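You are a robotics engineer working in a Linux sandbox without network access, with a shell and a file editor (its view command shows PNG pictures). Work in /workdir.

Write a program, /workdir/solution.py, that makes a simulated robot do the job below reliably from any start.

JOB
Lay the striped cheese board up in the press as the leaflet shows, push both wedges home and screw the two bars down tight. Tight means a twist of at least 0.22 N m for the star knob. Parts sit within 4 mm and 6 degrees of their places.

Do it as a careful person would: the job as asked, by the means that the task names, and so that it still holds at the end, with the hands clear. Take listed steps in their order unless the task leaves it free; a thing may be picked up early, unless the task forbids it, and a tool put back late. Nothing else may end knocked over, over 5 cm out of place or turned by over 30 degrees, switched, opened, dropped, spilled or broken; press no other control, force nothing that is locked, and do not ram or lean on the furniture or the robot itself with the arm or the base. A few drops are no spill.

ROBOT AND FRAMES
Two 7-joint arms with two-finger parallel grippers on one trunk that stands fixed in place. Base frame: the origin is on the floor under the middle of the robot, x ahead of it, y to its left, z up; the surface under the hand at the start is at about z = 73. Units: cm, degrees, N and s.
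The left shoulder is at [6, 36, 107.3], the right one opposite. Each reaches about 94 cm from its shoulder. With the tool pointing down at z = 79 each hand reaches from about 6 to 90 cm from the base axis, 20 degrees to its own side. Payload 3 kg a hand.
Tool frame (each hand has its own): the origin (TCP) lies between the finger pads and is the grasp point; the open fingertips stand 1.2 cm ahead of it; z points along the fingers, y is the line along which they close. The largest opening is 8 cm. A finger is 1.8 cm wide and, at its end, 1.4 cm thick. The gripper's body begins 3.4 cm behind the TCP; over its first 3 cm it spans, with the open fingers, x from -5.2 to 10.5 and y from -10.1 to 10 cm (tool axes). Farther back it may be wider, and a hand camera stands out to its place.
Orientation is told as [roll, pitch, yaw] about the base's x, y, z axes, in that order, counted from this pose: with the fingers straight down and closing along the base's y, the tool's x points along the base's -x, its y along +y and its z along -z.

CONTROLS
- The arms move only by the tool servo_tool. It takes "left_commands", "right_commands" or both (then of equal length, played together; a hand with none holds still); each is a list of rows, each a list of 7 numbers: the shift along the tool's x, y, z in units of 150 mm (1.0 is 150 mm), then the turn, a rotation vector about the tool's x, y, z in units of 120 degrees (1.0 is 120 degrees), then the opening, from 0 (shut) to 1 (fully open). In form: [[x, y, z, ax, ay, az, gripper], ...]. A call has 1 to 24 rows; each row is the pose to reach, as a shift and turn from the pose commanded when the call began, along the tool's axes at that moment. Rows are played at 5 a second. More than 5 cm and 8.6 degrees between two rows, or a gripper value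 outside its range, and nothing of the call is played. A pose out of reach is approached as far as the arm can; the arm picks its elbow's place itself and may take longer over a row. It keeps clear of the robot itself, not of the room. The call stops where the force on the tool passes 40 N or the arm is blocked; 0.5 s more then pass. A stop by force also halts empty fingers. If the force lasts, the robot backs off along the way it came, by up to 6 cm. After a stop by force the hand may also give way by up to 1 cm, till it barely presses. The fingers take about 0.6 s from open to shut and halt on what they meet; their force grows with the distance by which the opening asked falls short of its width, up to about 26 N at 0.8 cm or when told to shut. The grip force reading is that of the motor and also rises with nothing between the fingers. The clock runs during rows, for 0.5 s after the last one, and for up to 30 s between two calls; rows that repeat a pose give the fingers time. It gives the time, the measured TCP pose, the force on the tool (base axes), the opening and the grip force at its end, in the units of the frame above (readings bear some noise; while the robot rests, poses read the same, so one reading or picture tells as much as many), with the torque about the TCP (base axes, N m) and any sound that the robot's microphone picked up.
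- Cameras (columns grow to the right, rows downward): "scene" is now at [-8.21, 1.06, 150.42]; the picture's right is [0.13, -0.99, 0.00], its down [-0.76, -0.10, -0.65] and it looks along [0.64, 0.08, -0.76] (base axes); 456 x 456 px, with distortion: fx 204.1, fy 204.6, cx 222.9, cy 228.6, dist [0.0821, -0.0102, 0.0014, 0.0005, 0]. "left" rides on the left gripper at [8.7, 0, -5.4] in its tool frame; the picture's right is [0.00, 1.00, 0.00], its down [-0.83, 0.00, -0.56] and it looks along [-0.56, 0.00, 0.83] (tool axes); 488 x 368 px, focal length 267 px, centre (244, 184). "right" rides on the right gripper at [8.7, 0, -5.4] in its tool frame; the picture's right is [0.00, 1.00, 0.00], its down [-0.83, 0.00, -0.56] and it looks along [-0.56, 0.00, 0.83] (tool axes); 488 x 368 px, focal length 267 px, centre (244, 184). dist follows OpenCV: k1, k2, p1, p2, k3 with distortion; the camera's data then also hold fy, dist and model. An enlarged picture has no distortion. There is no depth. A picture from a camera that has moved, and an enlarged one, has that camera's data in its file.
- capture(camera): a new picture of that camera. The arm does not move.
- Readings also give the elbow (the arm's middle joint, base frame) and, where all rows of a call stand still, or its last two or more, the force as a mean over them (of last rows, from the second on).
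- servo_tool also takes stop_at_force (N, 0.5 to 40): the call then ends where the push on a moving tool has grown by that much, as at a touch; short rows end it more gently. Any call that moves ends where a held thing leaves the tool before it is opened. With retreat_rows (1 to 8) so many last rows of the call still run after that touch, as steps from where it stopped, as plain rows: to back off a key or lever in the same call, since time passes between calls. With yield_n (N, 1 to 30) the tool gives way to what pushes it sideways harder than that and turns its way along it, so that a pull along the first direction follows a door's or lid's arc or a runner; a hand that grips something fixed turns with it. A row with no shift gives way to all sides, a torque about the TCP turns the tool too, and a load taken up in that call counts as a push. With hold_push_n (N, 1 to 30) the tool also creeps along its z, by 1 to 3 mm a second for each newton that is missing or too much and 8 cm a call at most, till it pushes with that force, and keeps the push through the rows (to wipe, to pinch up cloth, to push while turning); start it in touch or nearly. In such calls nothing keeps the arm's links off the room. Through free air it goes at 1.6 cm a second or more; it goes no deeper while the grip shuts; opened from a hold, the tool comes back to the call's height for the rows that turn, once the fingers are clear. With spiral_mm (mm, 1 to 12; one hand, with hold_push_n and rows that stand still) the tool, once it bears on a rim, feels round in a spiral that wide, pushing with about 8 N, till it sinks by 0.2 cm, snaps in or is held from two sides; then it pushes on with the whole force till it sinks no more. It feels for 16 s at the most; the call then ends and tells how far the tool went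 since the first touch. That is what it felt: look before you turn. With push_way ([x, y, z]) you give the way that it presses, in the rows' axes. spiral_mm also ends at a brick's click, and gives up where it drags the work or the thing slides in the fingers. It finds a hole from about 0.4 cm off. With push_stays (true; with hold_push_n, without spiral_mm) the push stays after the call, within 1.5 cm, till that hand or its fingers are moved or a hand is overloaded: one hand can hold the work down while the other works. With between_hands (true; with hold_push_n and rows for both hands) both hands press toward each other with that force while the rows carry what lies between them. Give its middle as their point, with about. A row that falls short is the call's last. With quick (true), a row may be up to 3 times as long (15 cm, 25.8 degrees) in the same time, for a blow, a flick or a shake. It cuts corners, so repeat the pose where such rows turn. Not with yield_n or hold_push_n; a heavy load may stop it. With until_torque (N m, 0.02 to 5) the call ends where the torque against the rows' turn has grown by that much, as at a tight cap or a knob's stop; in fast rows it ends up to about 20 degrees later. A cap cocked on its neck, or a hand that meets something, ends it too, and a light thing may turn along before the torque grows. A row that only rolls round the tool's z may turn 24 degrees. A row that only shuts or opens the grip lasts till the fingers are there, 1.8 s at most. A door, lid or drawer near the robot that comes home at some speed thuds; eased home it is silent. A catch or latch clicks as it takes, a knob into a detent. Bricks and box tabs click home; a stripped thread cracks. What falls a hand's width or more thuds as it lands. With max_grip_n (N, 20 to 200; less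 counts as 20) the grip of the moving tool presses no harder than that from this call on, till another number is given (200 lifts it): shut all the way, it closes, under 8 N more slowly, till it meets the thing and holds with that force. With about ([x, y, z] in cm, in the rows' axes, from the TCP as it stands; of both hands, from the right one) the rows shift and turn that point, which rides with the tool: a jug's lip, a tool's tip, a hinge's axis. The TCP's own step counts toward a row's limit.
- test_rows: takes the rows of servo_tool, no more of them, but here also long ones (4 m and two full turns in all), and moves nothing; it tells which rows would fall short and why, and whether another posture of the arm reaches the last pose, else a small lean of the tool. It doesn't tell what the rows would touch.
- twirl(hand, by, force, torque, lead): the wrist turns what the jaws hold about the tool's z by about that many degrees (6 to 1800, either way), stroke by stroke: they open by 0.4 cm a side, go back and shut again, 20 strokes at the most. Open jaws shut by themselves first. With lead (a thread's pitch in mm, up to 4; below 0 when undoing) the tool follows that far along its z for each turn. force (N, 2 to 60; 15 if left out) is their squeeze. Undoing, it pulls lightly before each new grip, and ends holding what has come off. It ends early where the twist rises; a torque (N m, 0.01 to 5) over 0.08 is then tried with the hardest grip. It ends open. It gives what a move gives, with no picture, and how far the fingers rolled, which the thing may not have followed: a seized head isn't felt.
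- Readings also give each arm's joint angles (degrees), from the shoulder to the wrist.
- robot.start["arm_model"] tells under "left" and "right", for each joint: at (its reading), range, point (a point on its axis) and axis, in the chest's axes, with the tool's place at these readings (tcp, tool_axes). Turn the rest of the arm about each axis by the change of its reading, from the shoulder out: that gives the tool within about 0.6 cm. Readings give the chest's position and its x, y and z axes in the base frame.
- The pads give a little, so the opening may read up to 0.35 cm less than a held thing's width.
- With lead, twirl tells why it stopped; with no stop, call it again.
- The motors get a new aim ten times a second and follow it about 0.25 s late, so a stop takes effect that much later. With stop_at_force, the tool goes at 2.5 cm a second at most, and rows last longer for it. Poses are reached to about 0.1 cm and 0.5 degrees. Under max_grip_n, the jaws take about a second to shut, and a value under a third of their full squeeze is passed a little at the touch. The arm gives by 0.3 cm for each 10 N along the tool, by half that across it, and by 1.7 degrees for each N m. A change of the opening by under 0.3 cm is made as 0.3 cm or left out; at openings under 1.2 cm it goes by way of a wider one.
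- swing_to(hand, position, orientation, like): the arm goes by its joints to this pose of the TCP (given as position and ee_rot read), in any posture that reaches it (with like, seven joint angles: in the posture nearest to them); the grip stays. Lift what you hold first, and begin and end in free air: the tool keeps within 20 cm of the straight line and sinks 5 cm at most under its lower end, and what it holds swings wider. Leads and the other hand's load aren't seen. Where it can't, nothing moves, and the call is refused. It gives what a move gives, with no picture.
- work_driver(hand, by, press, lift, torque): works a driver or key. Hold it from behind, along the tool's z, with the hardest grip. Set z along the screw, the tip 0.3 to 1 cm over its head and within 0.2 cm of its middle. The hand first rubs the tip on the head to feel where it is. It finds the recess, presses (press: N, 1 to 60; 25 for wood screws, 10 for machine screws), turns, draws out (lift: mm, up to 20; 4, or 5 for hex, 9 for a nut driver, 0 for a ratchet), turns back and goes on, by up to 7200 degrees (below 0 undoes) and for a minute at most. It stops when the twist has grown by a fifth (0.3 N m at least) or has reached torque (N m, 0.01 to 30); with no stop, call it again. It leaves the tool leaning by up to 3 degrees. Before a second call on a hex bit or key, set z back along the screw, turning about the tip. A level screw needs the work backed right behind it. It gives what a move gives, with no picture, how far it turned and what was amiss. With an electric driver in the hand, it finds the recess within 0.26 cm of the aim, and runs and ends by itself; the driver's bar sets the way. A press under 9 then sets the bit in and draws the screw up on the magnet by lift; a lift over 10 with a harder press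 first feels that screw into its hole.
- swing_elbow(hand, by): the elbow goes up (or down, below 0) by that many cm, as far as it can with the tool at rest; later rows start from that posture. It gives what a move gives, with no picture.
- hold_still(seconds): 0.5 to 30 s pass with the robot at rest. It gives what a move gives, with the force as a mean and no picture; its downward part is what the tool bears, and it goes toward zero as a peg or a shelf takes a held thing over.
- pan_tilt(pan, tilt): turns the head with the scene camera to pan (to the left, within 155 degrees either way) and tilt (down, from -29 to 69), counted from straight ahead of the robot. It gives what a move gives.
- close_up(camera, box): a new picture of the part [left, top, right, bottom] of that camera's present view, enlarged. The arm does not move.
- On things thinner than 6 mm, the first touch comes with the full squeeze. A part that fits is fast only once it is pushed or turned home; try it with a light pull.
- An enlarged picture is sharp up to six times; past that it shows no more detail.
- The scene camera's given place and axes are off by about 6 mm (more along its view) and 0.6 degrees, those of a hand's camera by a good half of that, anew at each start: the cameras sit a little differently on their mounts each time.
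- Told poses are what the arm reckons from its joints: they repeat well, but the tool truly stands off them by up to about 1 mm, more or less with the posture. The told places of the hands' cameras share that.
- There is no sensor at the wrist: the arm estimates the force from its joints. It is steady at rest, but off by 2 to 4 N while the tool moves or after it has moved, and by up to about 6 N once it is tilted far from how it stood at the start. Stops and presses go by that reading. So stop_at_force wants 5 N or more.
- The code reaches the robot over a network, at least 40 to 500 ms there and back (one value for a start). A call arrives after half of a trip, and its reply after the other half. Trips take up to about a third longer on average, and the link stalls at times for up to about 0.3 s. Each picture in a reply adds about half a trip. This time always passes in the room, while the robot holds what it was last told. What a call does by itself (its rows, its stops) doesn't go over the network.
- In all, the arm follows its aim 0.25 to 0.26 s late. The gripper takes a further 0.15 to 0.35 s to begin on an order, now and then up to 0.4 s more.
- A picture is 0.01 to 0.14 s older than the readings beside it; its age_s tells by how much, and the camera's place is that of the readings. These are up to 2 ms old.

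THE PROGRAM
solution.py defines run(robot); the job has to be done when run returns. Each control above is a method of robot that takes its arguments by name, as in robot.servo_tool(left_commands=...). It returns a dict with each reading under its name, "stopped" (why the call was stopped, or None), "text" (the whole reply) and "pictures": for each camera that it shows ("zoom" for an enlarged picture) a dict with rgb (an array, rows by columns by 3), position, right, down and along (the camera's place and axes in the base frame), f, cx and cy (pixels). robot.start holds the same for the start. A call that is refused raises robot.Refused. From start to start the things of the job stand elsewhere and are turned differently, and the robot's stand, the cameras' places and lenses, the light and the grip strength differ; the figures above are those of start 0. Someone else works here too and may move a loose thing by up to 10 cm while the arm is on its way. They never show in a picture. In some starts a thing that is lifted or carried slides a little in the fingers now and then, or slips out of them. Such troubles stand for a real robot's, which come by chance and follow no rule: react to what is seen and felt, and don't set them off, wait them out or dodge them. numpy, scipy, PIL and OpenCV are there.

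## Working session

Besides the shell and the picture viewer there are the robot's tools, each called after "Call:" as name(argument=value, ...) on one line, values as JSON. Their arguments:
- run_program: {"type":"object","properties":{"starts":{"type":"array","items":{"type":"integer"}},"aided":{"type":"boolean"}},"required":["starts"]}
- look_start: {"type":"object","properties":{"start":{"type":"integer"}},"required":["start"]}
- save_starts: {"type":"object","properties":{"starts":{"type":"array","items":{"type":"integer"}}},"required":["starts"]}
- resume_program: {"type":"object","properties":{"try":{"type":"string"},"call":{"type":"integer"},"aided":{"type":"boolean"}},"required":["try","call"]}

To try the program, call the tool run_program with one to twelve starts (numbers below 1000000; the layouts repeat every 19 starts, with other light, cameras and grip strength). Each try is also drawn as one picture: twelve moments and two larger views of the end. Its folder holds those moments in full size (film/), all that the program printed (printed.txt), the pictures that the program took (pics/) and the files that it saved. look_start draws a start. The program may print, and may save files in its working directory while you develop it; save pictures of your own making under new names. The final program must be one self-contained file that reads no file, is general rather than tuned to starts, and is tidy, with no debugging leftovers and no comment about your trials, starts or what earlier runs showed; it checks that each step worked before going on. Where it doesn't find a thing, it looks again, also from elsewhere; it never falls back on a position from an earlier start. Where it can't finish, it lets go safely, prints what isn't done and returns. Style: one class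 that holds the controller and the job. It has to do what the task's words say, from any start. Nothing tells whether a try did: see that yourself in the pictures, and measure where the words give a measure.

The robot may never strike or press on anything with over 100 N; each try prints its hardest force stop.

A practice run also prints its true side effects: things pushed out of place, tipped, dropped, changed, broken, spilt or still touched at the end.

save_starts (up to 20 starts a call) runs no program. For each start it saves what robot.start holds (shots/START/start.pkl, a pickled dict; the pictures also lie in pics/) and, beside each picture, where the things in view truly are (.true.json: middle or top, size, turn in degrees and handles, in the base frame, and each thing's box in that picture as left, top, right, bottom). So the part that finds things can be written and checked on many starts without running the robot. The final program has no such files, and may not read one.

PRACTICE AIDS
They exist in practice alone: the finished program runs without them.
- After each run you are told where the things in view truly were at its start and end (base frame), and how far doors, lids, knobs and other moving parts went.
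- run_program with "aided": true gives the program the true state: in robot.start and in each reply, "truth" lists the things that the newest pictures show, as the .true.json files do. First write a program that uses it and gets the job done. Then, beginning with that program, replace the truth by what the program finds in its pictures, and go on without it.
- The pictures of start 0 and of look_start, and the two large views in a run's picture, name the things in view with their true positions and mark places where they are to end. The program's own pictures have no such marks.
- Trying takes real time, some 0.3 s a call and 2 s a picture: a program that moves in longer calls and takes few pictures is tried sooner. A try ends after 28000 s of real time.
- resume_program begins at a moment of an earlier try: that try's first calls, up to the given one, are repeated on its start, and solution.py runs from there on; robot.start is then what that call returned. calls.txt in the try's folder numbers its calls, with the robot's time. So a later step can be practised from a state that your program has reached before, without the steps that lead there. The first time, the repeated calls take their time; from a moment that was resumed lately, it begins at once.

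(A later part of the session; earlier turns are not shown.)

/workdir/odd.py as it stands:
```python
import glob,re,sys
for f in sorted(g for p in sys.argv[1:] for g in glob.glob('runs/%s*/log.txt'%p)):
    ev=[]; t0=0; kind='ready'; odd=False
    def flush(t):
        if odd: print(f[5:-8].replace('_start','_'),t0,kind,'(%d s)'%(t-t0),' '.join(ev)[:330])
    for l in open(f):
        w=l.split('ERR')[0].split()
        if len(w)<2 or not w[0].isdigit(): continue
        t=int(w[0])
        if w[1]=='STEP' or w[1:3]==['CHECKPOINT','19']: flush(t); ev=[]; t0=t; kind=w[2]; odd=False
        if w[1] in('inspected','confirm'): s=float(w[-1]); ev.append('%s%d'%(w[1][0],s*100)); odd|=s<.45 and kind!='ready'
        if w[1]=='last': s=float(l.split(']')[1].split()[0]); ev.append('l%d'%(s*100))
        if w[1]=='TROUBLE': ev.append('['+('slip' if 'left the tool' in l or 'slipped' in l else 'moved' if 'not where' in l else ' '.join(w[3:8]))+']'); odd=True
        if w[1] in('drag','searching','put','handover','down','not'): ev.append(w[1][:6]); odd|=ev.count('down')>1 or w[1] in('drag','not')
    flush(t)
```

```bash
cd /workdir; python3 odd.py 037 | cut -c1-420; grep -v "^   call" runs/037_start135/log.txt | awk '/STEP wedge/{f=1} f' | cut -c1-200 | head -90
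```

```text
037_132 366 orange (82 s) i71 l1 [moved] i5 search i75 l80 down c77
037_132 668 cream (94 s) i80 l69 [slip] search i77 l74 down c68
037_132 1328 knob (262 s) i77 l60 [slip] search i69 l56 put i77 l70 down c50
037_134 533 cream (56 s) i69 l62 down down c67
037_134 953 bar (129 s) i83 l75 down down down down put i85 l74 down c71
037_135 786 cream (212 s) i66 drag search i67 drag search i65 l62 handov put i67 l54 down c72
037_135 1096 wedge (706 s) i87 l80 put i84 l82 put i85 l80 put i86 l80 put i84 l81 put i83 l3 [moved] i83 i80 l78 put i83 l81 put i82 l82 put i82 l81 put i74 l82 put i85 l81 put i84 l81 put i83 l82 put i85 l81 put i83 l82 put i87 l82 put i84 l81 put i85 l82 put i83 l82 put i83 l81 [slip] search i83 i82 l76 put i79 l66 put
037_138 1866 knob (401 s) i72 drag search i56 i56 drag search i75 l62 put i68 l50 put i72 l61 down c77
037_139 574 orange (271 s) i70 l2 [moved] i9 search i62 l69 [slip] search i61 l67 [fingers find no room round] i62 drag search i56 drag search i62 l76 down c62
037_139 976 cream (104 s) i73 l65 handov down down c65
037_139 1566 knob (234 s) i67 l72 down down down c59
037_140 132 brown (121 s) i74 l69 [slip] search i74 l64 down c62
037_140 253 cream (89 s) i62 l74 [slip] search i62 l71 down c71
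037_140 698 cream (63 s) i79 l74 down down c52
037_140 878 wedge (158 s) i88 l82 down down down down put i86 i86 l79 put i81 l84 down c73
1096 STEP wedge [ 3.3 -9.8  2.3]
1096 joints [-26. -30.   4.] [27. 27. 10.]
1106 inspected wedge [ 87.04 -42.75  76.43] [-0.31  0.95 -0.  ] [-0.  0.  1.] 0.87 
1112 last look right [ 0.02  0.02 -0.  ] 0.8 cost 13.76 rot [-0.3, -23.9, -71.5] grip [0.55 0.   1.5 ]
1118 closed 3.59 3.6 [-0.08 -0.    0.01]
1120 load 3.59 [0.8] [-0.09 -0.01 -0.04] [-0.    0.07 -0.  ] 
1120 joints [-26. -30.   4.] [ 11.  69. -22.]
1120 put aside [ 66.   -30.    76.44] [-0. -0.  1.] (np.float64(59.999999999999986), array([ 20.85, -12.03,   0.  ]))
1126 load 3.59 [0.83] [-0.02  0.01 -0.  ] [-0.    0.12  0.01] 
1134 straighten right [-41.4, 38.3, 41.7, 125.3, -7.4, 14.7, -61.3]
1139 straightened [-29.6, -30.3, 7.1, 153.2, 4.3, 56.8, -25.7] None
1139 joints [-26. -30.   4.] [-30. -30.   7.]
1145 inspected wedge [ 66.   -29.9   76.44] [-0.5  -0.86 -0.  ] [-0. -0.  1.] 0.84 
1151 last look right [0.03 0.   0.  ] 0.82 cost 10.02 rot [-0.2, -0.1, 59.7] grip [0.   0.   1.62]
1157 closed 3.59 3.6 [-0.01 -0.03  0.  ]
1159 load 3.59 [0.74] [-0.02 -0.   -0.01] [-0.   -0.18  0.  ] 
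1159 joints [-26. -30.   4.] [-16.  34.  22.]
1159 put aside [ 66.   -30.    76.44] [0. 0. 1.] (np.float64(59.999999999999986), array([-0.15,  0.09,  0.  ]))
1161 load 3.59 [0.77] [ 0.01 -0.01 -0.  ] [ 0.   -0.04 -0.01] 
1168 joints [-26. -30.   4.] [-16.  33.  22.]
1174 inspected wedge [ 66.04 -29.87  76.5 ] [-0.5  -0.87 -0.  ] [-0. -0.  1.] 0.85 
1180 last look right [ 0.03 -0.05 -0.  ] 0.8 cost 10.02 rot [-0.3, 0.0, 59.8] grip [0.   0.   1.62]
1186 closed 3.59 3.6 [ 0.02  0.07 -0.02]
1188 load 3.59 [0.74] [-0.01 -0.01  0.01] [ 0.   -0.17 -0.01] 
1188 joints [-26. -30.   4.] [-12.  33.  18.]
1188 put aside [ 66.   -30.    76.44] [-0. -0.  1.] (np.float64(59.999999999999986), array([-0.15,  0.09,  0.  ]))
1190 load 3.59 [0.74] [-0.03 -0.   -0.01] [ 0.   -0.06 -0.  ] 
1197 joints [-26. -30.   4.] [-12.  32.  18.]
1203 inspected wedge [ 65.98 -29.9   76.5 ] [-0.51 -0.86 -0.  ] [-0. -0.  1.] 0.86 
1209 last look right [ 0.01 -0.06 -0.  ] 0.8 cost 10.02 rot [0.0, 0.2, 59.2] grip [0.   0.   1.62]
1216 closed 3.59 3.6 [0.04 0.03 0.06]
1218 load 3.59 [0.72] [-0.02  0.03  0.03] [-0.    0.02  0.01] 
1218 joints [-26. -30.   4.] [-8. 32. 13.]
1218 put aside [ 66.   -30.    76.44] [0. 0. 1.] (np.float64(60.0), array([ 0.02, -0.01,  0.  ]))
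1219 load 3.59 [0.78] [-0.02  0.   -0.01] [-0.   -0.05  0.01] 
1226 joints [-26. -30.   4.] [-10.  31.  15.]
1232 inspected wedge [ 65.96 -30.02  76.49] [-0.5  -0.87 -0.  ] [ 0. -0.  1.] 0.84 
1238 last look right [ 0.01 -0.04 -0.  ] 0.81 cost 10.02 rot [0.1, 0.1, 59.9] grip [0.   0.   1.62]
1245 closed 3.59 3.6 [ 0.07 -0.06  0.05]
1247 load 3.59 [0.71] [-0.07  0.01  0.02] [-0.   -0.02  0.  ] 
1247 joints [-26. -30.   4.] [-5. 32. 11.]
1247 put aside [ 66.   -30.    76.44] [-0. -0.  1.] (np.float64(59.99999999999999), array([-0.02,  0.01,  0.  ]))
1248 load 3.59 [0.76] [-0.    0.    0.01] [-0.    0.12  0.  ] 
1256 joints [-26. -30.   4.] [-5. 31. 11.]
1262 inspected wedge [ 66.01 -29.95  76.48] [-0.5  -0.86 -0.  ] [-0.  0.  1.] 0.83 
1268 last look right [ 0.02 -0.01  0.  ] 0.03 cost 10.02 rot [-0.1, 0.1, 59.9] grip [0.   0.   1.62]
1268 TROUBLE the wedge is not where it was
1268 joints [-26. -30.   4.] [-2. 31.  7.]
1274 inspected wedge [ 71.54 -28.31  76.44] [-0.4  -0.91  0.  ] [-0.  0.  1.] 0.83 
1282 inspected wedge [ 71.53 -28.3   76.46] [-0.41 -0.91  0.  ] [0. 0. 1.] 0.8 
1287 last look right [ 0.05 -0.02 -0.  ] 0.78 cost 11.13 rot [0.0, -0.2, 66.0] grip [0.   0.   1.62]
1293 closed 3.59 3.6 [ 0.05 -0.07  0.01]
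1295 load 3.59 [0.72] [-0.04  0.01 -0.02] [-0.   -0.32  0.01] 
1295 joints [-26. -30.   4.] [ 0. 40.  7.]
1295 put aside [ 66.   -30.    76.44] [-0. -0.  1.] (np.float64(60.0), array([-0.28,  0.16,  0.  ]))
1297 load 3.59 [0.75] [-0.01  0.01 -0.02] [-0.   -0.09  0.01] 
1304 joints [-26. -30.   4.] [-1. 31.  6.]
1310 inspected wedge [ 65.95 -29.95  76.44] [-0.5  -0.87 -0.  ] [-0.01  0.    1.  ] 0.83 
1316 last look right [ 0.01 -0.03  0.  ] 0.81 cost 10.02 rot [-0.1, -0.2, 59.6] grip [0.   0.   1.62]
1322 closed 3.59 3.6 [-0.08  0.06  0.04]
1324 load 3.59 [0.73] [-0.04  0.01 -0.02] [ 0.   -0.04 -0.  ] 
1324 joints [-26. -30.   4.] [ 2. 32.  4.]
1324 put aside [ 66.   -30.    76.44] [-0. -0.  1.] (np.float64(59.999999999999986), array([-0.04,  0.02,  0.  ]))
1326 load 3.59 [0.76] [ 0.02 -0.01 -0.  ] [ 0.    0.03 -0.01] 
1334 joints [-26. -30.   4.] [ 1. 30.  4.]
1340 inspected wedge [ 65.94 -29.98  76.47] [-0.5  -0.86 -0.  ] [-0. -0.  1.] 0.82 
1345 last look right [ 0.02 -0.02 -0.  ] 0.82 cost 10.02 rot [0.0, 0.0, 59.8] grip [0.   0.   1.62]
1352 closed 3.59 3.6 [-0.   -0.05  0.04]
1354 load 3.59 [0.73] [-0.01  0.    0.02] [ 0.    0.03 -0.  ] 
1354 joints [-26. -30.   4.] [ 5. 32.  1.]
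1354 put aside [ 66.   -30.    76.44] [-0. -0.  1.] (np.float64(59.99999999999999), array([ 0.03, -0.01,  0.  ]))
1355 load 3.59 [0.74] [ 0.01 -0.01  0.01] [ 0.    0.05 -0.01] 
1363 joints [-26. -30.   4.] [ 4. 30.  1.]
1368 inspected wedge [ 65.95 -29.97  76.48] [-0.5  -0.87 -0.  ] [-0.01  0.    1.  ] 0.82 
1374 last look right [ 0.03 -0.05 -0.  ] 0.81 cost 10.02 rot [-0.2, 0.1, 60.3] grip [0.   0.   1.62]
1380 closed 3.59 3.6 [ 0.02 -0.04  0.  ]
1382 load 3.59 [0.74] [-0.02 -0.   -0.  ] [-0.    0.08 -0.  ] 
1382 joints [-26. -30.   4.] [ 7. 32. -2.]
1382 put aside [ 66.   -30.    76.44] [0. 0. 1.] (np.float64(59.99999999999999), array([ 0.07, -0.04,  0.  ]))
1384 load 3.59 [0.78] [ 0.   -0.01 -0.  ] [ 0.   -0.02 -0.  ] 
1391 joints [-26. -30.   4.] [ 7. 30. -1.]
1398 inspected wedge [ 66.02 -30.07  76.44] [-0.5  -0.87 -0.  ] [ 0. -0.  1.] 0.74 
1403 last look right [ 0.02 -0.04 -0.  ] 0.82 cost 10.02 rot [0.2, 0.0, 59.9] grip [0.   0.   1.62]
1409 closed 3.59 3.6 [ 0.01 -0.02  0.08]
1412 load 3.59 [0.73] [-0.06 -0.   -0.04] [-0.   -0.07  0.  ] 
1412 joints [-26. -30.   4.] [10. 32. -4.]
1412 put aside [ 66.   -30.    76.44] [0. 0. 1.] (np.float64(59.999999999999986), array([-0.06,  0.04,  0.  ]))
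1413 load 3.59 [0.76] [ 0.02  0.01 -0.  ] [-0.   -0.08  0.  ] 
1420 joints [-26. -30.   4.] [10. 30. -4.]
1426 inspected wedge [ 65.96 -29.98  76.48] [-0.5  -0.87 -0.  ] [-0. -0.  1.] 0.85 
```

```bash
cd /workdir && cat src/50_survey.py src/55_stock.py
```

```text
    # ---------------------------------------------------------------- finding the parts

    def solids(self, parts=()):
        """The convex pieces of the press and of some parts, which may hide other things."""
        things = [(PRESS, self.press)] + [(part.shape, part.at) for part in parts]
        return [moved_planes(at, planes) for shape, at in things
                for planes in shape.solids[:4] + shape.solids[12:]]

    def blockers(self, views, points, parts):
        """Those solids that stand between any of the views and the points."""
        return [planes for planes in self.solids(parts)
                if any(hidden_by(planes, view.camera[:3, 3], points).any() for view in views)]

    def best_views(self, views, points, count):
        """The views that show the points best."""
        merits = [self.in_sight(view, points).mean()
                  / np.linalg.norm(view.camera[:3, 3] - points.mean(0)) for view in views]
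        return [views[k] for k in np.argsort(merits)[::-1][:count] if merits[k] > 0]

    @staticmethod
    def outside(part, points):
        """How far points lie outside the box of a part."""
        return (np.abs(carry(inverse(part.at), points)) - part.shape.half).max(-1)

    def unexplained(self, points, parts, margin):
        """Which of the points belong neither to the press nor to one of the parts."""
        local = carry(inverse(self.press), points)
        gaps = [beyond(planes, local) for planes in PRESS.solids]
        return np.min(gaps + [self.outside(part, points) for part in parts], 0) > margin

    def colour_likeness(self, views, kind, points, blockers=()):
        """How well, 0 to 1, each point has the colour of that kind of part; NaN if unseen."""
        total, count = np.zeros((2, len(points)))
        for view in views:
            lab = sample(view.lab, project(view, points))
            lightness = lab[:, :1] + 16
            tint = np.hstack([np.log(lightness), lab[:, 1:] / lightness]) - TINTS[kind]
            tint -= np.clip(tint[:, :1], -0.3, 0) * SHADING
            spread = 0.15 if kind == "knob" else 0.12 + 0.08 * np.linalg.norm(TINTS[kind][1:])
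            seen = self.in_sight(view, points, blockers)
            total += seen / (1 + np.sum((tint / (0.5, spread, spread)) ** 2, 1) ** 2)
            count += seen
        return total / np.where(count, count, np.nan)

    @staticmethod
    def upper_face(shape, at, rows, columns, share=0.6):
        """A grid of points on the middle of the face that looks up, or a ring round its bore."""
        if shape is KNOB and at[2, 2] < -0.7:
            return carry(at, np.insert(circle(0.65, rows * columns), 2, -shape.half[2], 1))
        axis = np.abs(at[2, :3]).argmax()
        grid = list(itertools.product(np.linspace(-share, share, rows),
                                      np.linspace(-0.5, 0.5, columns)))
        if shape is KNOB and axis < 2:
            return carry(at, np.insert(grid, 2, 0.5, 1) * shape.half)
        return carry(at, np.insert(grid, axis, np.sign(at[2, axis]), 1) * shape.half)

    def colour_fit(self, views, kind, at, blockers=()):
        """How well, 0 to 1, the face that looks up has the colour of that kind of part."""
        spots = self.upper_face(SHAPES[kind], at, 9, 3, 0.8 if kind in BEAMS else 0.5)
        likeness = self.colour_likeness(views, kind, spots + 0.05 * UP, blockers)
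        return np.nansum(likeness) / (np.isfinite(likeness).sum() + 0.1)

    def plainness(self, views, shape, at):
        """Near 1 if the face that looks up is plain, near 0 if it is as busy as a drawing."""
        spots = self.upper_face(shape, at, 7, 6)
        faces = [sample(view.lab, project(view, spots)).reshape(7, 6, 3) for view in views]
        steps = [np.linalg.norm(np.diff(faces, axis=axis), axis=3).mean() for axis in (1, 2)]
        return 1 / (1 + (np.mean(steps) / 9) ** 6)

    def flatness(self, views, at):
        """How well, up to 1, two views of a place agree if it is a picture on a slanting sheet."""
        grid, best = self.level_grid((-2.5, -3.5), (3.5, 3.5), 0.15, 0), 0
        for tilt, yaw, depth in itertools.product((53, 60, 67), (-7, 0, 7), np.arange(-2, 3, 0.1)):
            sheet = carry(pose(at[:3, 3], turn(UP * yaw) @ turn((0, -tilt, 0))), grid + depth * UP)
            pixels = [project(view, sheet) for view in views]
            seen = np.all([sample(view.free, spot) for view, spot in zip(views, pixels)], 0)
            patches = [sample(view.lab, spot) for view, spot in zip(views, pixels)]
            a, b = (unit((cv2.blur(patch, (2, 2)) - cv2.blur(patch, (8, 8)))[seen].ravel())
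                    for patch in patches)
            best = max(best, a @ b)
        return best

    def judged(self, views, kind, at, blockers=()):
        """A part's record, with a score from its edges, its ends, its colour and its place.

        A wedge or knob may pass by its edges alone, since shade and glare spoil its colour.
        """
        shape = SHAPES[kind]
        edges = self.support(views, shape, at, blockers, not shape.ends)
        if shape.ends:
            seen = [self.support(views, end, at, blockers) for end in shape.ends
                    if sum(len(self.visible_edges(v, end, at, blockers)) for v in views) > 6]
            score = 0.6 * edges + 0.4 * min(seen, default=0.3)
        else:
            score = edges * self.plainness(views, shape, at)
        score *= 0.4 + 0.6 * self.colour_fit(views, kind, at, blockers)
        if not shape.ends:
            score = max(score, edges - 0.14)
        core = carry(at, shape.points * (1 - 0.35 / shape.half))
        sunk = np.any([beyond(planes, core) < 0 for planes in blockers], 0)
        score *= self.footing(shape, at) * (1 - 0.5 * np.mean(sunk))
        return Record(kind=kind, shape=shape, at=at, score=score, misses=0, doubts=0)

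    def over_press(self, at, margin=0):
        return np.abs(carry(inverse(self.press), at[:3, 3])[:2]).max() < 14 + margin

    def footing(self, shape, at):
        """1 if a part could lie so; 0 if it would float, sink into the bench or be a decoy."""
        decoys = [carry(decoy, shape.skin) + UP for kind, decoy in self.decoys
                  if SHAPES[kind] is shape]
        foot = carry(at, shape.points)[:, 2].min()
        ceiling = STUD_TOP + 1 if self.over_press(at, shape.half[0] / 2) else 0.5
        x, y, z = (np.vstack([self.leaflets] + decoys) - at[:3, 3]).T
        if foot > self.press[2, 3] + ceiling or np.any((x * x + y * y < 0.3) & (z > -0.9)):
            return 0
        around = self.ground[self.ground_tree.query(at[:2, 3], 60)[1]]
        ringed = not shape.ends and np.linalg.norm((around.mean(0) - at[:3, 3])[:2]) < 2
        ground = np.percentile(around[:, 2], 12) if ringed else BENCH
        return np.interp(foot - ground, (-1.8, -0.4), (0, 1))

    def polished(self, views, finds, blockers, keep, reach=0.5):
        """The best of some rough finds, drawn onto the edges; a new tilt has to be worth it."""
        fits = []
        for part in sorted(finds, key=lambda part: -part.score)[:keep]:
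            for stiffness in (FREE,) if part.shape.ends else (FREE, LEVEL):
                at = self.fit(views, part.shape, part.at, reach, stiffness, blockers)
                fits.append((self.judged(views, part.kind, at, blockers), stiffness is LEVEL))
        return max(fits, key=lambda fit: fit[0].score + 0.04 * fit[1], default=(None,))[0]

    def turned_right(self, views, part, blockers):
        """Decides between the ways in which a part would look almost the same."""
        if part.score < (0.7 if part.shape.ends else 0.4) * LEAST_SCORE:
            return part
        finds = [self.judged(views, part.kind, part.at @ twin, blockers)
                 for twin in part.shape.look_alikes]
        return self.polished(views, finds, blockers, len(finds), 0.4)

    def slid_right(self, views, part, blockers):
        """Seeks the ends of a strip or bar all along its line, where its long edges fit anyhow."""
        if not part.shape.ends or part.score > CLEAR_SCORE:
            return part
        guesses = [part.at @ pose((x, 0, 0)) for x in range(-12, 13, 2)]
        finds = [self.judged(views, part.kind, at, blockers) for at in self.hunt(
            views, part.shape.tips, guesses, (1, 0, 0), 0.125, 4, blockers, part.at)]
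        rival = self.polished(views, finds, blockers, len(finds))
        return rival if rival.score > part.score + 0.1 else part

    @staticmethod
    def lines_in(view):
        """Straight edges of a view, in space, that are long enough to belong to a strip or bar."""
        for channel in (2.5 * view.lab[..., 0], 3 * view.lab[..., 1] + 2 * view.lab[..., 2] + 20):
            found = cv2.createLineSegmentDetector().detect(np.uint8(np.clip(channel, 0, 255)))[0]
            for ends in [] if found is None else found.reshape(-1, 2, 2):
                if np.linalg.norm(ends[1] - ends[0]) < 25:
                    continue
                pixels = np.linspace(*ends, 20)
                points = on_level(view, pixels, sample(view.heights, pixels / 2)[:, None])
                points = points[np.isfinite(points[:, 2])]
                if len(points) >= 8:
                    a, b = (np.median(half, 0) for half in np.array_split(points, 2))
                    if 2.5 < np.linalg.norm(b - a) < 15 and abs(unit(b - a)[2]) < 0.4:
                        yield np.array([1.5 * a - 0.5 * b, 1.5 * b - 0.5 * a])

    def beam_along(self, ends, views, kinds, known):
        """The strip or bar that best explains a line in space as one of its upper edges."""
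        along = unit(ends[1] - ends[0])
        across = unit(np.cross(UP, along))
        frame = pose(ends.mean(0), np.column_stack([along, across, np.cross(along, across)]))
        spine = carry(frame, [(x, 0, 0) for x in range(-12, 13, 4)])
        views = self.best_views(views, spine, 7)[::2]
        blockers = self.blockers(views, spine - 2 * UP, known)
        finds = []
        for side, kind in itertools.product((-1, 1), kinds if views else ()):
            shape = SHAPES[kind]
            guesses = [frame @ spin((roll, 0, 0)) @ pose(
                np.abs(turn((quarter, 0, 0)) @ shape.half) * (0, side, -1), turn((quarter, 0, 0)))
                for roll in (0, -25, 25) for quarter in ((0,) if shape is WIDE else (0, 90))]
            if self.colour_fit(views, kind, guesses[0], blockers) > 0.2:
                slide = max(shape.half[0] - np.linalg.norm(ends[1] - ends[0]) / 2, 0) + 1.5
                finds += [self.judged(views, kind, at, blockers) for at in self.hunt(
                    views, shape, guesses, (slide, 0.25, 0.25), 0.25, 2, blockers, frame)]
        best = self.polished(views, [p for p in finds if p.score > 0.15], blockers, 3)
        return best and self.turned_right(views, best, blockers)

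    def find_beams(self, views, kinds, known):
        """All strips and bars of those kinds that the views show, besides the known parts."""
        found, tried = [], np.zeros((0, 2, 3))
        lines = [ends for view in views[::2] for ends in self.lines_in(view)
                 if BENCH + 1 < ends[:, 2].mean() < self.press[2, 3] + 8]
        for ends in sorted(lines, key=lambda ends: -np.linalg.norm(ends[1] - ends[0])):
            sure = known + [part for part in found if part.score > 0.6]
            points = np.linspace(*ends, 5)[1:-1]
            if (not self.unexplained(points, sure, 0.5).any()
                    or np.sum(off_lines(points, tried).max(0) < 0.4) >= 2):
                continue
            tried = np.vstack([tried, ends[None]])
            part = self.beam_along(ends, views, kinds, sure)
            if part and part.score > LEAST_SCORE:
                found.append(part)
        return self.without_doubles(found, known)

    @staticmethod
    def ways_to_lie(kind):
        """Orientations to try for a wedge or knob: on its foot, on another side, and leaning."""
        if kind == "wedge":
            leaning = [(roll, pitch) for roll in (0, 30, 60) for pitch in range(0, 180, 30)
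                       if roll or pitch % 90]
            toppled = [(90, 0), (-90, 0), (0, -90), (0, 98), (180, 0)]
            return [[turn(UP * yaw) @ turn((roll, 0, 0)) @ turn((0, pitch, 0))
                     for roll, pitch in tilts for yaw in range(0, 360, 15)]
                    for tilts in ([(0, 0)], toppled, leaning)]
        tiers = (([0], range(0, 60, 10), [0]), ([180], range(0, 60, 10), [0]),
                 ([51], range(0, 360, 10), [0, 15, 30, 45]), ([90], range(0, 360, 10), [0, 20, 40]),
                 ([28, 150], range(0, 360, 20), [0, 15, 30, 45]))
        return [[turn(UP * yaw) @ turn((roll, 0, 0)) @ turn(UP * lobe)
                 for roll, yaw, lobe in itertools.product(*tier)] for tier in tiers]

    def patches(self, views, kind, points):
        """Middles of the patches among some points that have the colour of a kind of part."""
        points = thinned(points[np.argsort(-points[:, 2])], (1, 1, 1000))
        weights, middles = np.nan_to_num(self.colour_likeness(views, kind, points)) ** 2, []
        heaps = cKDTree(points).query_ball_point(points, 2.2)
        for heap in sorted(heaps, key=lambda heap: -weights[heap].sum()):
            if weights[heap].sum() < 1:
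                break
            middle = np.average(points[heap], 0, weights[heap])
            if all(np.linalg.norm(middle - other) > 2.8 for other in middles):
                middles.append(middle)
        return middles[:40]

    def small_near(self, views, kind, middle, known, tiers=None):
        """The wedge or knob that fits best about a place, its likelier ways to lie tried first."""
        shape, best = SHAPES[kind], None
        middle = np.r_[middle[:2], max(middle[2], self.ground_at(middle[None])[0][0] + 1.2)]
        blockers = self.blockers(views, middle + shape.points, known)
        for ways in self.ways_to_lie(kind)[:tiers]:
            guesses = [pose(middle, axes) for axes in ways]
            for span, step, keep in (((2, 2, 0.8), 0.4, 30), ((0.9, 0.9, 0.45), 0.15, 5)):
                guesses = self.hunt(views, shape, guesses, span, step, keep, blockers, kind=kind)
            finds = [self.judged(views, kind, at, blockers) for at in guesses]
            part = self.turned_right(views, self.polished(views, finds, blockers, 2), blockers)
            if not best or part.score > best.score + 0.04:
                best = part
            if best.score > CLEAR_SCORE:
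                break
        return best

    def find_small(self, views, kind, surfaces, known):
        """Wedges or knobs where the relief stands out, has their colour and is within reach."""
        def about(middle, tiers=None):
            near = self.best_views(views, middle + SHAPES[kind].points, 7)[::2]
            return self.small_near(near, kind, middle, known, tiers)

        reach = np.min([np.linalg.norm((surfaces - shoulder)[:, :2], axis=1)
                        for shoulder in self.shoulder.values()], 0)
        ground = np.minimum(self.ground_at(surfaces)[0], BENCH + 1)
        points = surfaces[(surfaces[:, 2] > ground + 0.7) & (surfaces[:, 2] < self.press[2, 3] + 9)
                          & (reach < 94) & self.unexplained(surfaces, known, 0.8)]
        middles = [top - UP * 0.6 * SHAPES[kind].half[2]
                   for top in (self.patches(views, kind, points) if len(points) else ())]
        standing = [about(middle, 1) for middle in middles]
        found = self.without_doubles([part for part in standing if part.score > 0.64], known)
        order = [k for k in np.argsort([-part.score for part in standing])
                 if self.unexplained(middles[k][None], found, 1.5)[0]]
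        for k in order[:10]:
            if sum(part.score > 0.64 for part in found) < self.missing()[kind]:
                found = self.without_doubles(found + [about(middles[k])], known)
        return [part for part in found if part.score > 0.3]

    def without_doubles(self, found, known):
        """The finds, best first, less those that claim the space of the press or a better one."""
        kept = []
        for part in sorted(found, key=lambda part: -part.score):
            core = list(itertools.product(np.linspace(-0.6, 0.6, 9), *[(-0.6, 0.6)] * 2))
            if self.unexplained(carry(part.at, core * part.shape.half), known + kept, 0).all():
                kept.append(part)
        return kept

    # ---------------------------------------------------------------- keeping track of the bench

    def get_to_know_bench(self):
        """Calibrates both cameras and finds the parts, the bare ground and what is in the way."""
        self.mount_error, self.balance = {}, {}
        for hand in SIDE:
            self.rest(hand, self.parking(hand))
        self.press, views, heights = self.spot_press(), [], []
        for hand in SIDE:
            ring, others = self.circle_press(hand), self.overfly(hand, *self.half_bench(hand))
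            self.calibrate(hand, ring, others)
            views += [self.view_of(view.picture, hand) for view in others]
            heights.append(self.press[2, 3])
            del ring, others
            self.rest(hand, self.parking(hand))
        self.press[2, 3] = np.mean(heights)
        edges, surfaces = self.relief(views)
        self.map_ground(surfaces)
        self.map_leaflets(edges)
        doubts = self.take_stock(views, surfaces)
        self.map_ground(surfaces)
        self.far_edge = np.percentile(self.ground[:, 0], 99) - 2
        self.map_clutter(edges, surfaces)
        self.settle_doubts(doubts, 0.52)

    def known(self, but=None):
        return [part for part in self.loose + self.seated if part is not but]

    def lying(self, kind):
        return [part for part in self.loose if part.kind == kind]

    def missing(self):
        return COUNTS - Counter(part.kind for part in self.known())

    def forget(self, part):
        self.loose = [other for other in self.loose if other is not part]

    def take_stock(self, views, surfaces):
        """Adds sure finds of missing parts to the loose ones; gives those that are less sure."""
        def sure(part):
            return part.score > SURE_SCORE and (part.shape.ends or part.at[2, 2] > 0.97)

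        def accept(finds):
            for part in filter(sure, finds):
                if self.missing()[part.kind]:
                    self.loose.append(part)
                    self.log("found", part.kind, part.at[:3, 3], round(bearing(part.at[:3, 0])), round(angle_between(part.at[:3, 2], UP)), part.score)  # DEV
            return [part for part in finds if not sure(part)]

        kinds = [kind for kind in BEAMS if self.missing()[kind]]
        doubts = accept(self.find_beams(views, kinds, self.known())) if kinds else []
        for kind in ("knob", "wedge"):
            if self.missing()[kind]:
                doubts += accept(self.find_small(views, kind, surfaces, self.known()))
        return doubts

    def settle_doubts(self, doubts, enough):
        """Looks closely at the likeliest of some finds, as long as such parts are missing."""
        doubts = [part for part in doubts if self.missing()[part.kind]]
        for part in self.without_doubles(doubts, self.known())[:5 + sum(self.missing().values())]:
            if (self.missing()[part.kind] and self.inspect(part) > enough
                    and self.without_doubles([part], self.known())):
                self.loose.append(part)
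        self.clutter = self.clutter[self.unexplained(self.clutter, self.loose, 1.1)]

    def map_ground(self, surfaces):
        mat = self.press[2, 3] - PRESS_FOOT
        bare = (np.abs(surfaces[:, 2] - (BENCH + mat) / 2) < 1.4) & self.unexplained(
            surfaces, self.loose, 1.5)
        feet = []
        for part in self.loose:
            skin = carry(part.at, part.shape.skin)
            feet.append(thinned(skin[skin[:, 2] < min(skin[:, 2].min() + 0.4, mat + 0.5)], 1.0))
        self.ground = np.vstack([surfaces[bare]] + feet)
        self.ground_tree = cKDTree(self.ground[:, :2])

    def mend_ground(self, surfaces):
        """Puts newly seen ground in the place of what was mapped there before."""
        low = surfaces[np.abs(surfaces[:, 2] - BENCH - 0.6) < 1.4]
        unseen = cKDTree(low[:, :2]).query(self.ground[:, :2])[0] > 0.9
        self.map_ground(np.vstack([low, self.ground[unseen]]))

    def map_leaflets(self, edges):
        """Notes where the slanting leaflets stand, since their drawings look like the parts.

        A sheet that is seen far to one side is taken to go on out of sight.
        """
        tall = edges[edges[:, 2] > self.press[2, 3] + 3]
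        spots = np.insert(tall[:, 1:], 2, 1, 1)
        trios = self.chance.integers(len(tall), size=(400, 3))
        planes = (np.linalg.pinv(spots[trios]) @ tall[trios, :1])[..., 0]
        slanting = (np.abs(planes[:, 0]) < 0.6) & (np.abs(planes[:, 1] - 0.6) < 0.35)
        near = (np.abs(spots @ planes.T - tall[:, :1]) < 1) & slanting
        on = near[:, near.sum(0).argmax()]
        plane, columns = np.linalg.pinv(spots[on]) @ tall[on, 0], []
        seen = tall[np.abs(spots @ plane - tall[:, 0]) < 1.6, 1]
        for side in (-1, 1):
            covered = False
            for y in side * np.arange(0.35, 90, 0.7):
                covered = covered and abs(y) > 42 or all(
                    np.sum(np.abs(seen - y - aside) < 4.5) > 5 for aside in (-4.5, 4.5))
                columns += [y] if covered else []
        self.leaflets = np.reshape([(plane @ (y, z, 1), y, z) for y in columns
                                    for z in np.arange(BENCH, tall[on, 2].max())], (-1, 3))

    def map_clutter(self, edges, surfaces):
        """Keeps what else stands on the bench, with the unseen room behind and over tall things."""
        mat = self.press[2, 3] - PRESS_FOOT
        edges = edges[(edges[:, 2] > mat + 0.8) & self.unexplained(edges, self.loose, 1.1)]
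        plain = surfaces[(surfaces[:, 2] > mat + 3) & self.unexplained(surfaces, self.loose, 3.5)]
        if len(edges):
            plain = plain[cKDTree(edges).query(plain)[0] > 2.5]
        points = np.vstack([edges, plain])
        points = points[cKDTree(points).query_ball_point(points, 1.6, return_length=True) > 5]
        tall = thinned(points[points[:, 2] > mat + 4.5], 1.5)
        behind = np.vstack([tall + (step, 0, 0) for step in np.arange(1.5, 16, 1.5)])
        points = np.vstack([points, behind[~self.ground_at(behind)[1]]])
        points[:, 2] += np.clip(1.2 * (points[:, 2] - mat - 7), 0, 4)
        points = np.vstack([points, self.leaflets, self.beside_bench(tall)])
        self.clutter = thinned(points[np.argsort(-points[:, 2])], (0.7, 0.7, 1000))

    def beside_bench(self, tall):
        """The top of a box round what stands past the bench's end, where only patches are seen."""
        end = np.percentile(self.ground[self.ground[:, 0] < self.press[0, 3], 1], 99.5)
        points = tall[(tall[:, 0] > self.press[0, 3]) & (tall[:, 1] > end + 1.5)]
        if len(points) < 5:
            return points
        return self.level_grid(points.min(0), points.max(0) + (10, 0, 0), 1.2,
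                               np.percentile(points[:, 2], 80)).reshape(-1, 3)

    def ground_at(self, points):
        """The height of the bare bench or mat under each point, and whether it was seen there."""
        distances, nearest = self.ground_tree.query(points[:, :2], 7)
        return np.median(self.ground[nearest, 2], 1), distances[:, 2] < 2.5

    def search_again(self, kind, at):
        """Searches round a pose, then all the bench from ever new places, for a kind of part."""
        first, (x, y) = self.nearest_hand(at), at[:2, 3]
        rounds = [(first, (min(x, 80) - np.array([2, 11]), np.clip(y, -42, 42) + np.r_[-10:11:7]))]
        rounds += [(hand, self.half_bench(hand, shift + self.chance.uniform(0, 2)))
                   for shift in (1, 4, -3) for hand in (first, OTHER[first])]
        for count, (hand, places) in enumerate(rounds):
            self.log("searching", kind, hand)  # DEV
            self.jaws(hand, WIDEST)
            self.travel(hand, self.parking(hand))
            self.straighten(hand)
            views = self.overfly(hand, *places)
            self.loose = [part for part in self.loose if self.still_there(views, part)]
            surfaces = self.relief(views)[1]
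            self.settle_doubts(self.take_stock(views, surfaces), 0.52 - 0.018 * count)
            self.mend_ground(surfaces)
            if not self.missing()[kind] or count > 1 and self.lying(kind):
                return

    def still_there(self, views, part):
        """Whether a known part is where it was, as far as the views can tell."""
        points = carry(part.at, part.shape.points)
        views = self.best_views(views, points, 7)[::2]
        views = [view for view in views if self.in_sight(view, points).mean() > 0.7]
        if len(views) < 2 or np.linalg.norm(views[0].camera[:2, 3] - part.at[:2, 3]) > 28:
            return True
        found = self.polished(views, [part], self.blockers(views, points, self.known(part)), 1)
        return found.score > 0.45
```

```bash
cd /workdir && cat off.py | head -60; ls runs/037_start135 | head -30; grep -v "^   call" runs/037_start135/log.txt | head -40 | cut -c1-160; grep -n limit runs/037_start135/log.txt | cut -c1-200 | head -3
```

```text
import glob,pickle,json,sys,time,os
os.environ['OPENBLAS_NUM_THREADS']='1'
_s=''.join(open(f).read() for f in sorted(glob.glob('/workdir/src/[0-8]*.py'))); open('/workdir/lib.py','w').write(_s)
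exec(compile(_s,'/workdir/lib.py','exec'))
np.set_printoptions(precision=2,suppress=True,linewidth=200)
class Fake:
    def __init__(s,n): s.start=pickle.load(open(f'/workdir/shots/{n%19}/start.pkl','rb'))
    def capture(s,camera): return s.start
def unslim(j,h,d):
    T=d['told']; v=j.view_of(dict(rgb=d['rgb'],position=T[:3,3],right=T[:3,0],down=T[:3,1],along=T[:3,2],f=d['focal'],cx=d['centre'][0]+.5,cy=d['centre'][1]+.5),h); return v
def load(run):
    n=int(run.split('start')[1]); d=pickle.load(open(run+'/survey.pkl','rb')); j=CheeseBoardJob(Fake(n)); j.log=lambda *a:None
    j.press,j.balance,j.mount_error=d['press'],d['balance'],d['mount']; rebalance(j)
    return j,[unslim(j,h,v) for h,v in d['V']],truth(n)
def truth(n):
    seen={}
    for c in ['scene','left','right']:
        for t in json.load(open(f'/workdir/shots/{n%19}/pics/000_{c}.true.json'))['things']:
            w=t['name'].split(); t['kind']=w[0] if 'strip' in w else w[-1]; seen[tuple(t['centre'])]=t
    return list(seen.values())
def draw(j,v,parts,sc=1):
    im=cv2.resize(np.ascontiguousarray(v.picture['rgb'][...,::-1]),None,fx=sc,fy=sc,interpolation=cv2.INTER_CUBIC)
    for p in parts:
        e=j.visible_edges(v,p.shape,p.at)
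        for u in project(v,carry(p.at,e[:,0])): cv2.circle(im,tuple((((u+.5)*sc-.5)*8).astype(int)),7,(255,255,0),-1,cv2.LINE_AA,3)
    return im
def sheet(ims,cols):
    ims=ims+[ims[0]*0]*(-len(ims)%cols); cv2.imwrite('/workdir/m.png',np.vstack([np.hstack(ims[i:i+cols]) for i in range(0,len(ims),cols)]))
def tint(j,V,p):
    j.colour_fit(j.best_views(V,carry(p.at,p.shape.points),5),p.kind,p.at); return j.last_tint
def compare(j,V,F,T,kinds):
    T=[t for t in T if t['kind'] in kinds]; used=set(); good=[]
    for p in F:
        c=[(np.linalg.norm(p.at[:3,3]-t['centre']),i) for i,t in enumerate(T) if t['kind']==p.kind]; e,i=min(c)
        if e<.4: used.add(i); good.append(p)
        else: print('  EXTRA',p.kind,p.at[:3,3],p.at[:3,0],'%.2f e=%.2f'%(p.score,e))
        if e<.4 and p.shape is not WIDE and abs(angle_between(p.at[:3,2]*(np.sign(p.at[2,2]) if p.kind in BEAMS else 1),UP)-T[i]['tilt'])>6: print('  TILT',p.kind,p.at[:3,3],p.at[:3,2],T[i]['tilt'])
    for i,t in enumerate(T):
        if i not in used: print('  MISSED',t['kind'],t['centre'],t['tilt'])
    print('  ',' '.join('%s %.2f'%(k,min(p.score for p in good if p.kind==k)) for k in kinds if any(p.kind==k for p in good)))
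def topview(P,k=3,sc=2):
    Q=P[(P[:,0]>20.5)&(P[:,0]<110)&(abs(P[:,1])<74)]; Q=Q[np.argsort(Q[:,2])]
    H=np.zeros((90*k,150*k),np.uint8); H[((110-Q[:,0])*k).astype(int),((75-Q[:,1])*k).astype(int)]=np.clip(np.sqrt(np.maximum(Q[:,2]-72.5,.1)/25)*255,1,255)
    im=cv2.applyColorMap(H,cv2.COLORMAP_TURBO); im[H==0]=0; return cv2.resize(im,None,fx=sc,fy=sc,interpolation=0)
def load2(run):
    j,V,T=load(run); E,S,H=pickle.load(open(run+'/relief.pkl','rb'))
    for v,h in zip(V,H): v.heights=h
    return j,V,T,E,S
def pic(f):
    d=json.load(open(f[:-3]+'json')); d['rgb']=cv2.imread(f)[...,::-1]; return d
def rawviews(run):
    n=int(run.split('start')[1]); j=CheeseBoardJob(Fake(n)); j.log=lambda *a:print(*[np.round(w,2) if isinstance(w,(float,np.floating,np.ndarray)) else w for w in a])
    fs=sorted(glob.glob(run+'/pics/*.png')); fs=fs[[i for i,f in enumerate(fs) if 'zoom' in f][0]+1:]; k=21 if int(run.split('/')[1][:3])>=14 else 9
    return j,{h:[j.view_of(pic(f),h) for f in fs if h in f][:8+k] for h in SIDE}
def load3(run):
    n=int(run.split('start')[1]); j=CheeseBoardJob(Fake(n)); j.log=print
    if os.path.exists(run+'/state0.pkl'):
        d,loose,_=pickle.load(open(run+'/state0.pkl','rb')); d['loose']=loose
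    else: d=pickle.load(open(run+'/stock.pkl','rb'))
    vars(j).update(d); j.ground_tree=cKDTree(j.ground[:,:2])
calls.txt
film
film.png
log.txt
pics
printed.txt
solution.py
state0.pkl
state1.pkl
state10.pkl
state11.pkl
state2.pkl
state3.pkl
state4.pkl
state5.pkl
state6.pkl
state7.pkl
state8.pkl
state9.pkl
65 calibrated left 18 [66.26 -3.82 76.89] -0.07 [ 0.23 -0.02 -0.58] [-0.02  0.04 -0.16] 0.77
126 calibrated right 20 [66.26 -3.76 76.88] 0.0 [ 0.62  0.16 -0.08] [0.03 0.23 0.23] 0.78
133 found bar [ 52.87 -33.72  75.39] 90 3 0.81
133 found red [ 69.04 -39.82  75.22] 180 4 0.79
133 found orange [46.09 -5.66 74.88] -109 8 0.75
133 found orange [68.49 32.26 75.28] 179 3 0.74
133 found cream [68.44 18.44 75.3 ] 179 1 0.73
133 found cream [ 68.72 -25.98  75.26] 1 1 0.72
133 found cream [ 68.71 -30.58  75.27] -179 0 0.72
133 found brown [ 69.02 -35.17  75.26] 0 1 0.7
133 found bar [52.99 26.25 75.41] 90 2 0.7
133 found brown [68.43 13.8  75.19] 179 0 0.66
133 found brown [67.44 24.72 75.24] 167 1 0.66
133 found red [44.79 22.98 74.76] -64 9 0.65
133 found cream [68.45 36.81 75.32] -1 2 0.65
133 found knob [ 69.01 -46.76  75.33] -7 0 0.74
133 found knob [82.96 39.21 75.22] 42 0 0.69
133 found knob [83.28 32.89 75.21] 10 0 0.67
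133 found knob [89.79 40.1  75.22] 52 0 0.64
133 found wedge [ 87.03 -42.76  76.45] 108 0 0.81
169 inspected wedge [ 78.58 -53.03  74.17] [-0.   -0.16 -0.99] [-0.12 -0.98  0.16] 0.76 
169 CHECKPOINT 0 call 130
169 STEP brown [ 0.  10.1  1.1]
169 straighten left [21.0, -39.3, -41.3, 151.8, -27.8, 62.8, 0.2]
172 straightened [-29.4, -30.4, 6.9, 153.3, 4.1, 56.9, -25.8] None
172 joints [-29. -30.   7.] [ 14.  56. -33.]
181 inspected brown [67.46 24.71 75.26] [-0.98  0.22  0.  ] [ 0.   -0.01  1.  ] 0.69 
184 last look left [ 0.03 -0.02 -0.  ] 0.68 cost 0.11 rot [-0.1, -0.2, -13.0] grip [-4.5   0.    0.62]
190 closed 2.16 2.2 [-0.02  0.02 -0.  ]
192 load 2.16 [0.74] [-0.04  0.01  0.02] [ 0.   -0.   -0.07] 
192 joints [-13.  34.  22.] [ 22. -40. -42.]
196 load 2.16 [0.72] [-0.   -0.01  0.01] [-0.    0.33 -0.17] 
196 aim left [ 0.07 -0.05  0.  ] -0.0 0.71 True
202 down 0.03 [ 0.   -0.01] [-1.4  1.6  0.8] and): the force on the tool changed by as muc
202 load 2.16 [0.72] [-0.    0.01  0.01] [0.   0.22 0.09] 
217 pushed left [ 0.04 -0.02  0.06] [-0.5  1.1  0.2] True
224 press left [66.28 -3.8  76.89] -0.09 0.75
224 confirm brown [-0.15 -0.05  0.13] [2.58 0.81 0.25] 0.59 
224 CHECKPOINT 1 call 165
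224 STEP cream [0.  8.3 1.1]
77:   call 210 {'stops so far': '1, the hardest at 40 N', 'stopped in row 1 (left hand)': 'the force on the tool passed its limit at 40 N (the readings are from after the stop); the commanded pose is 
```

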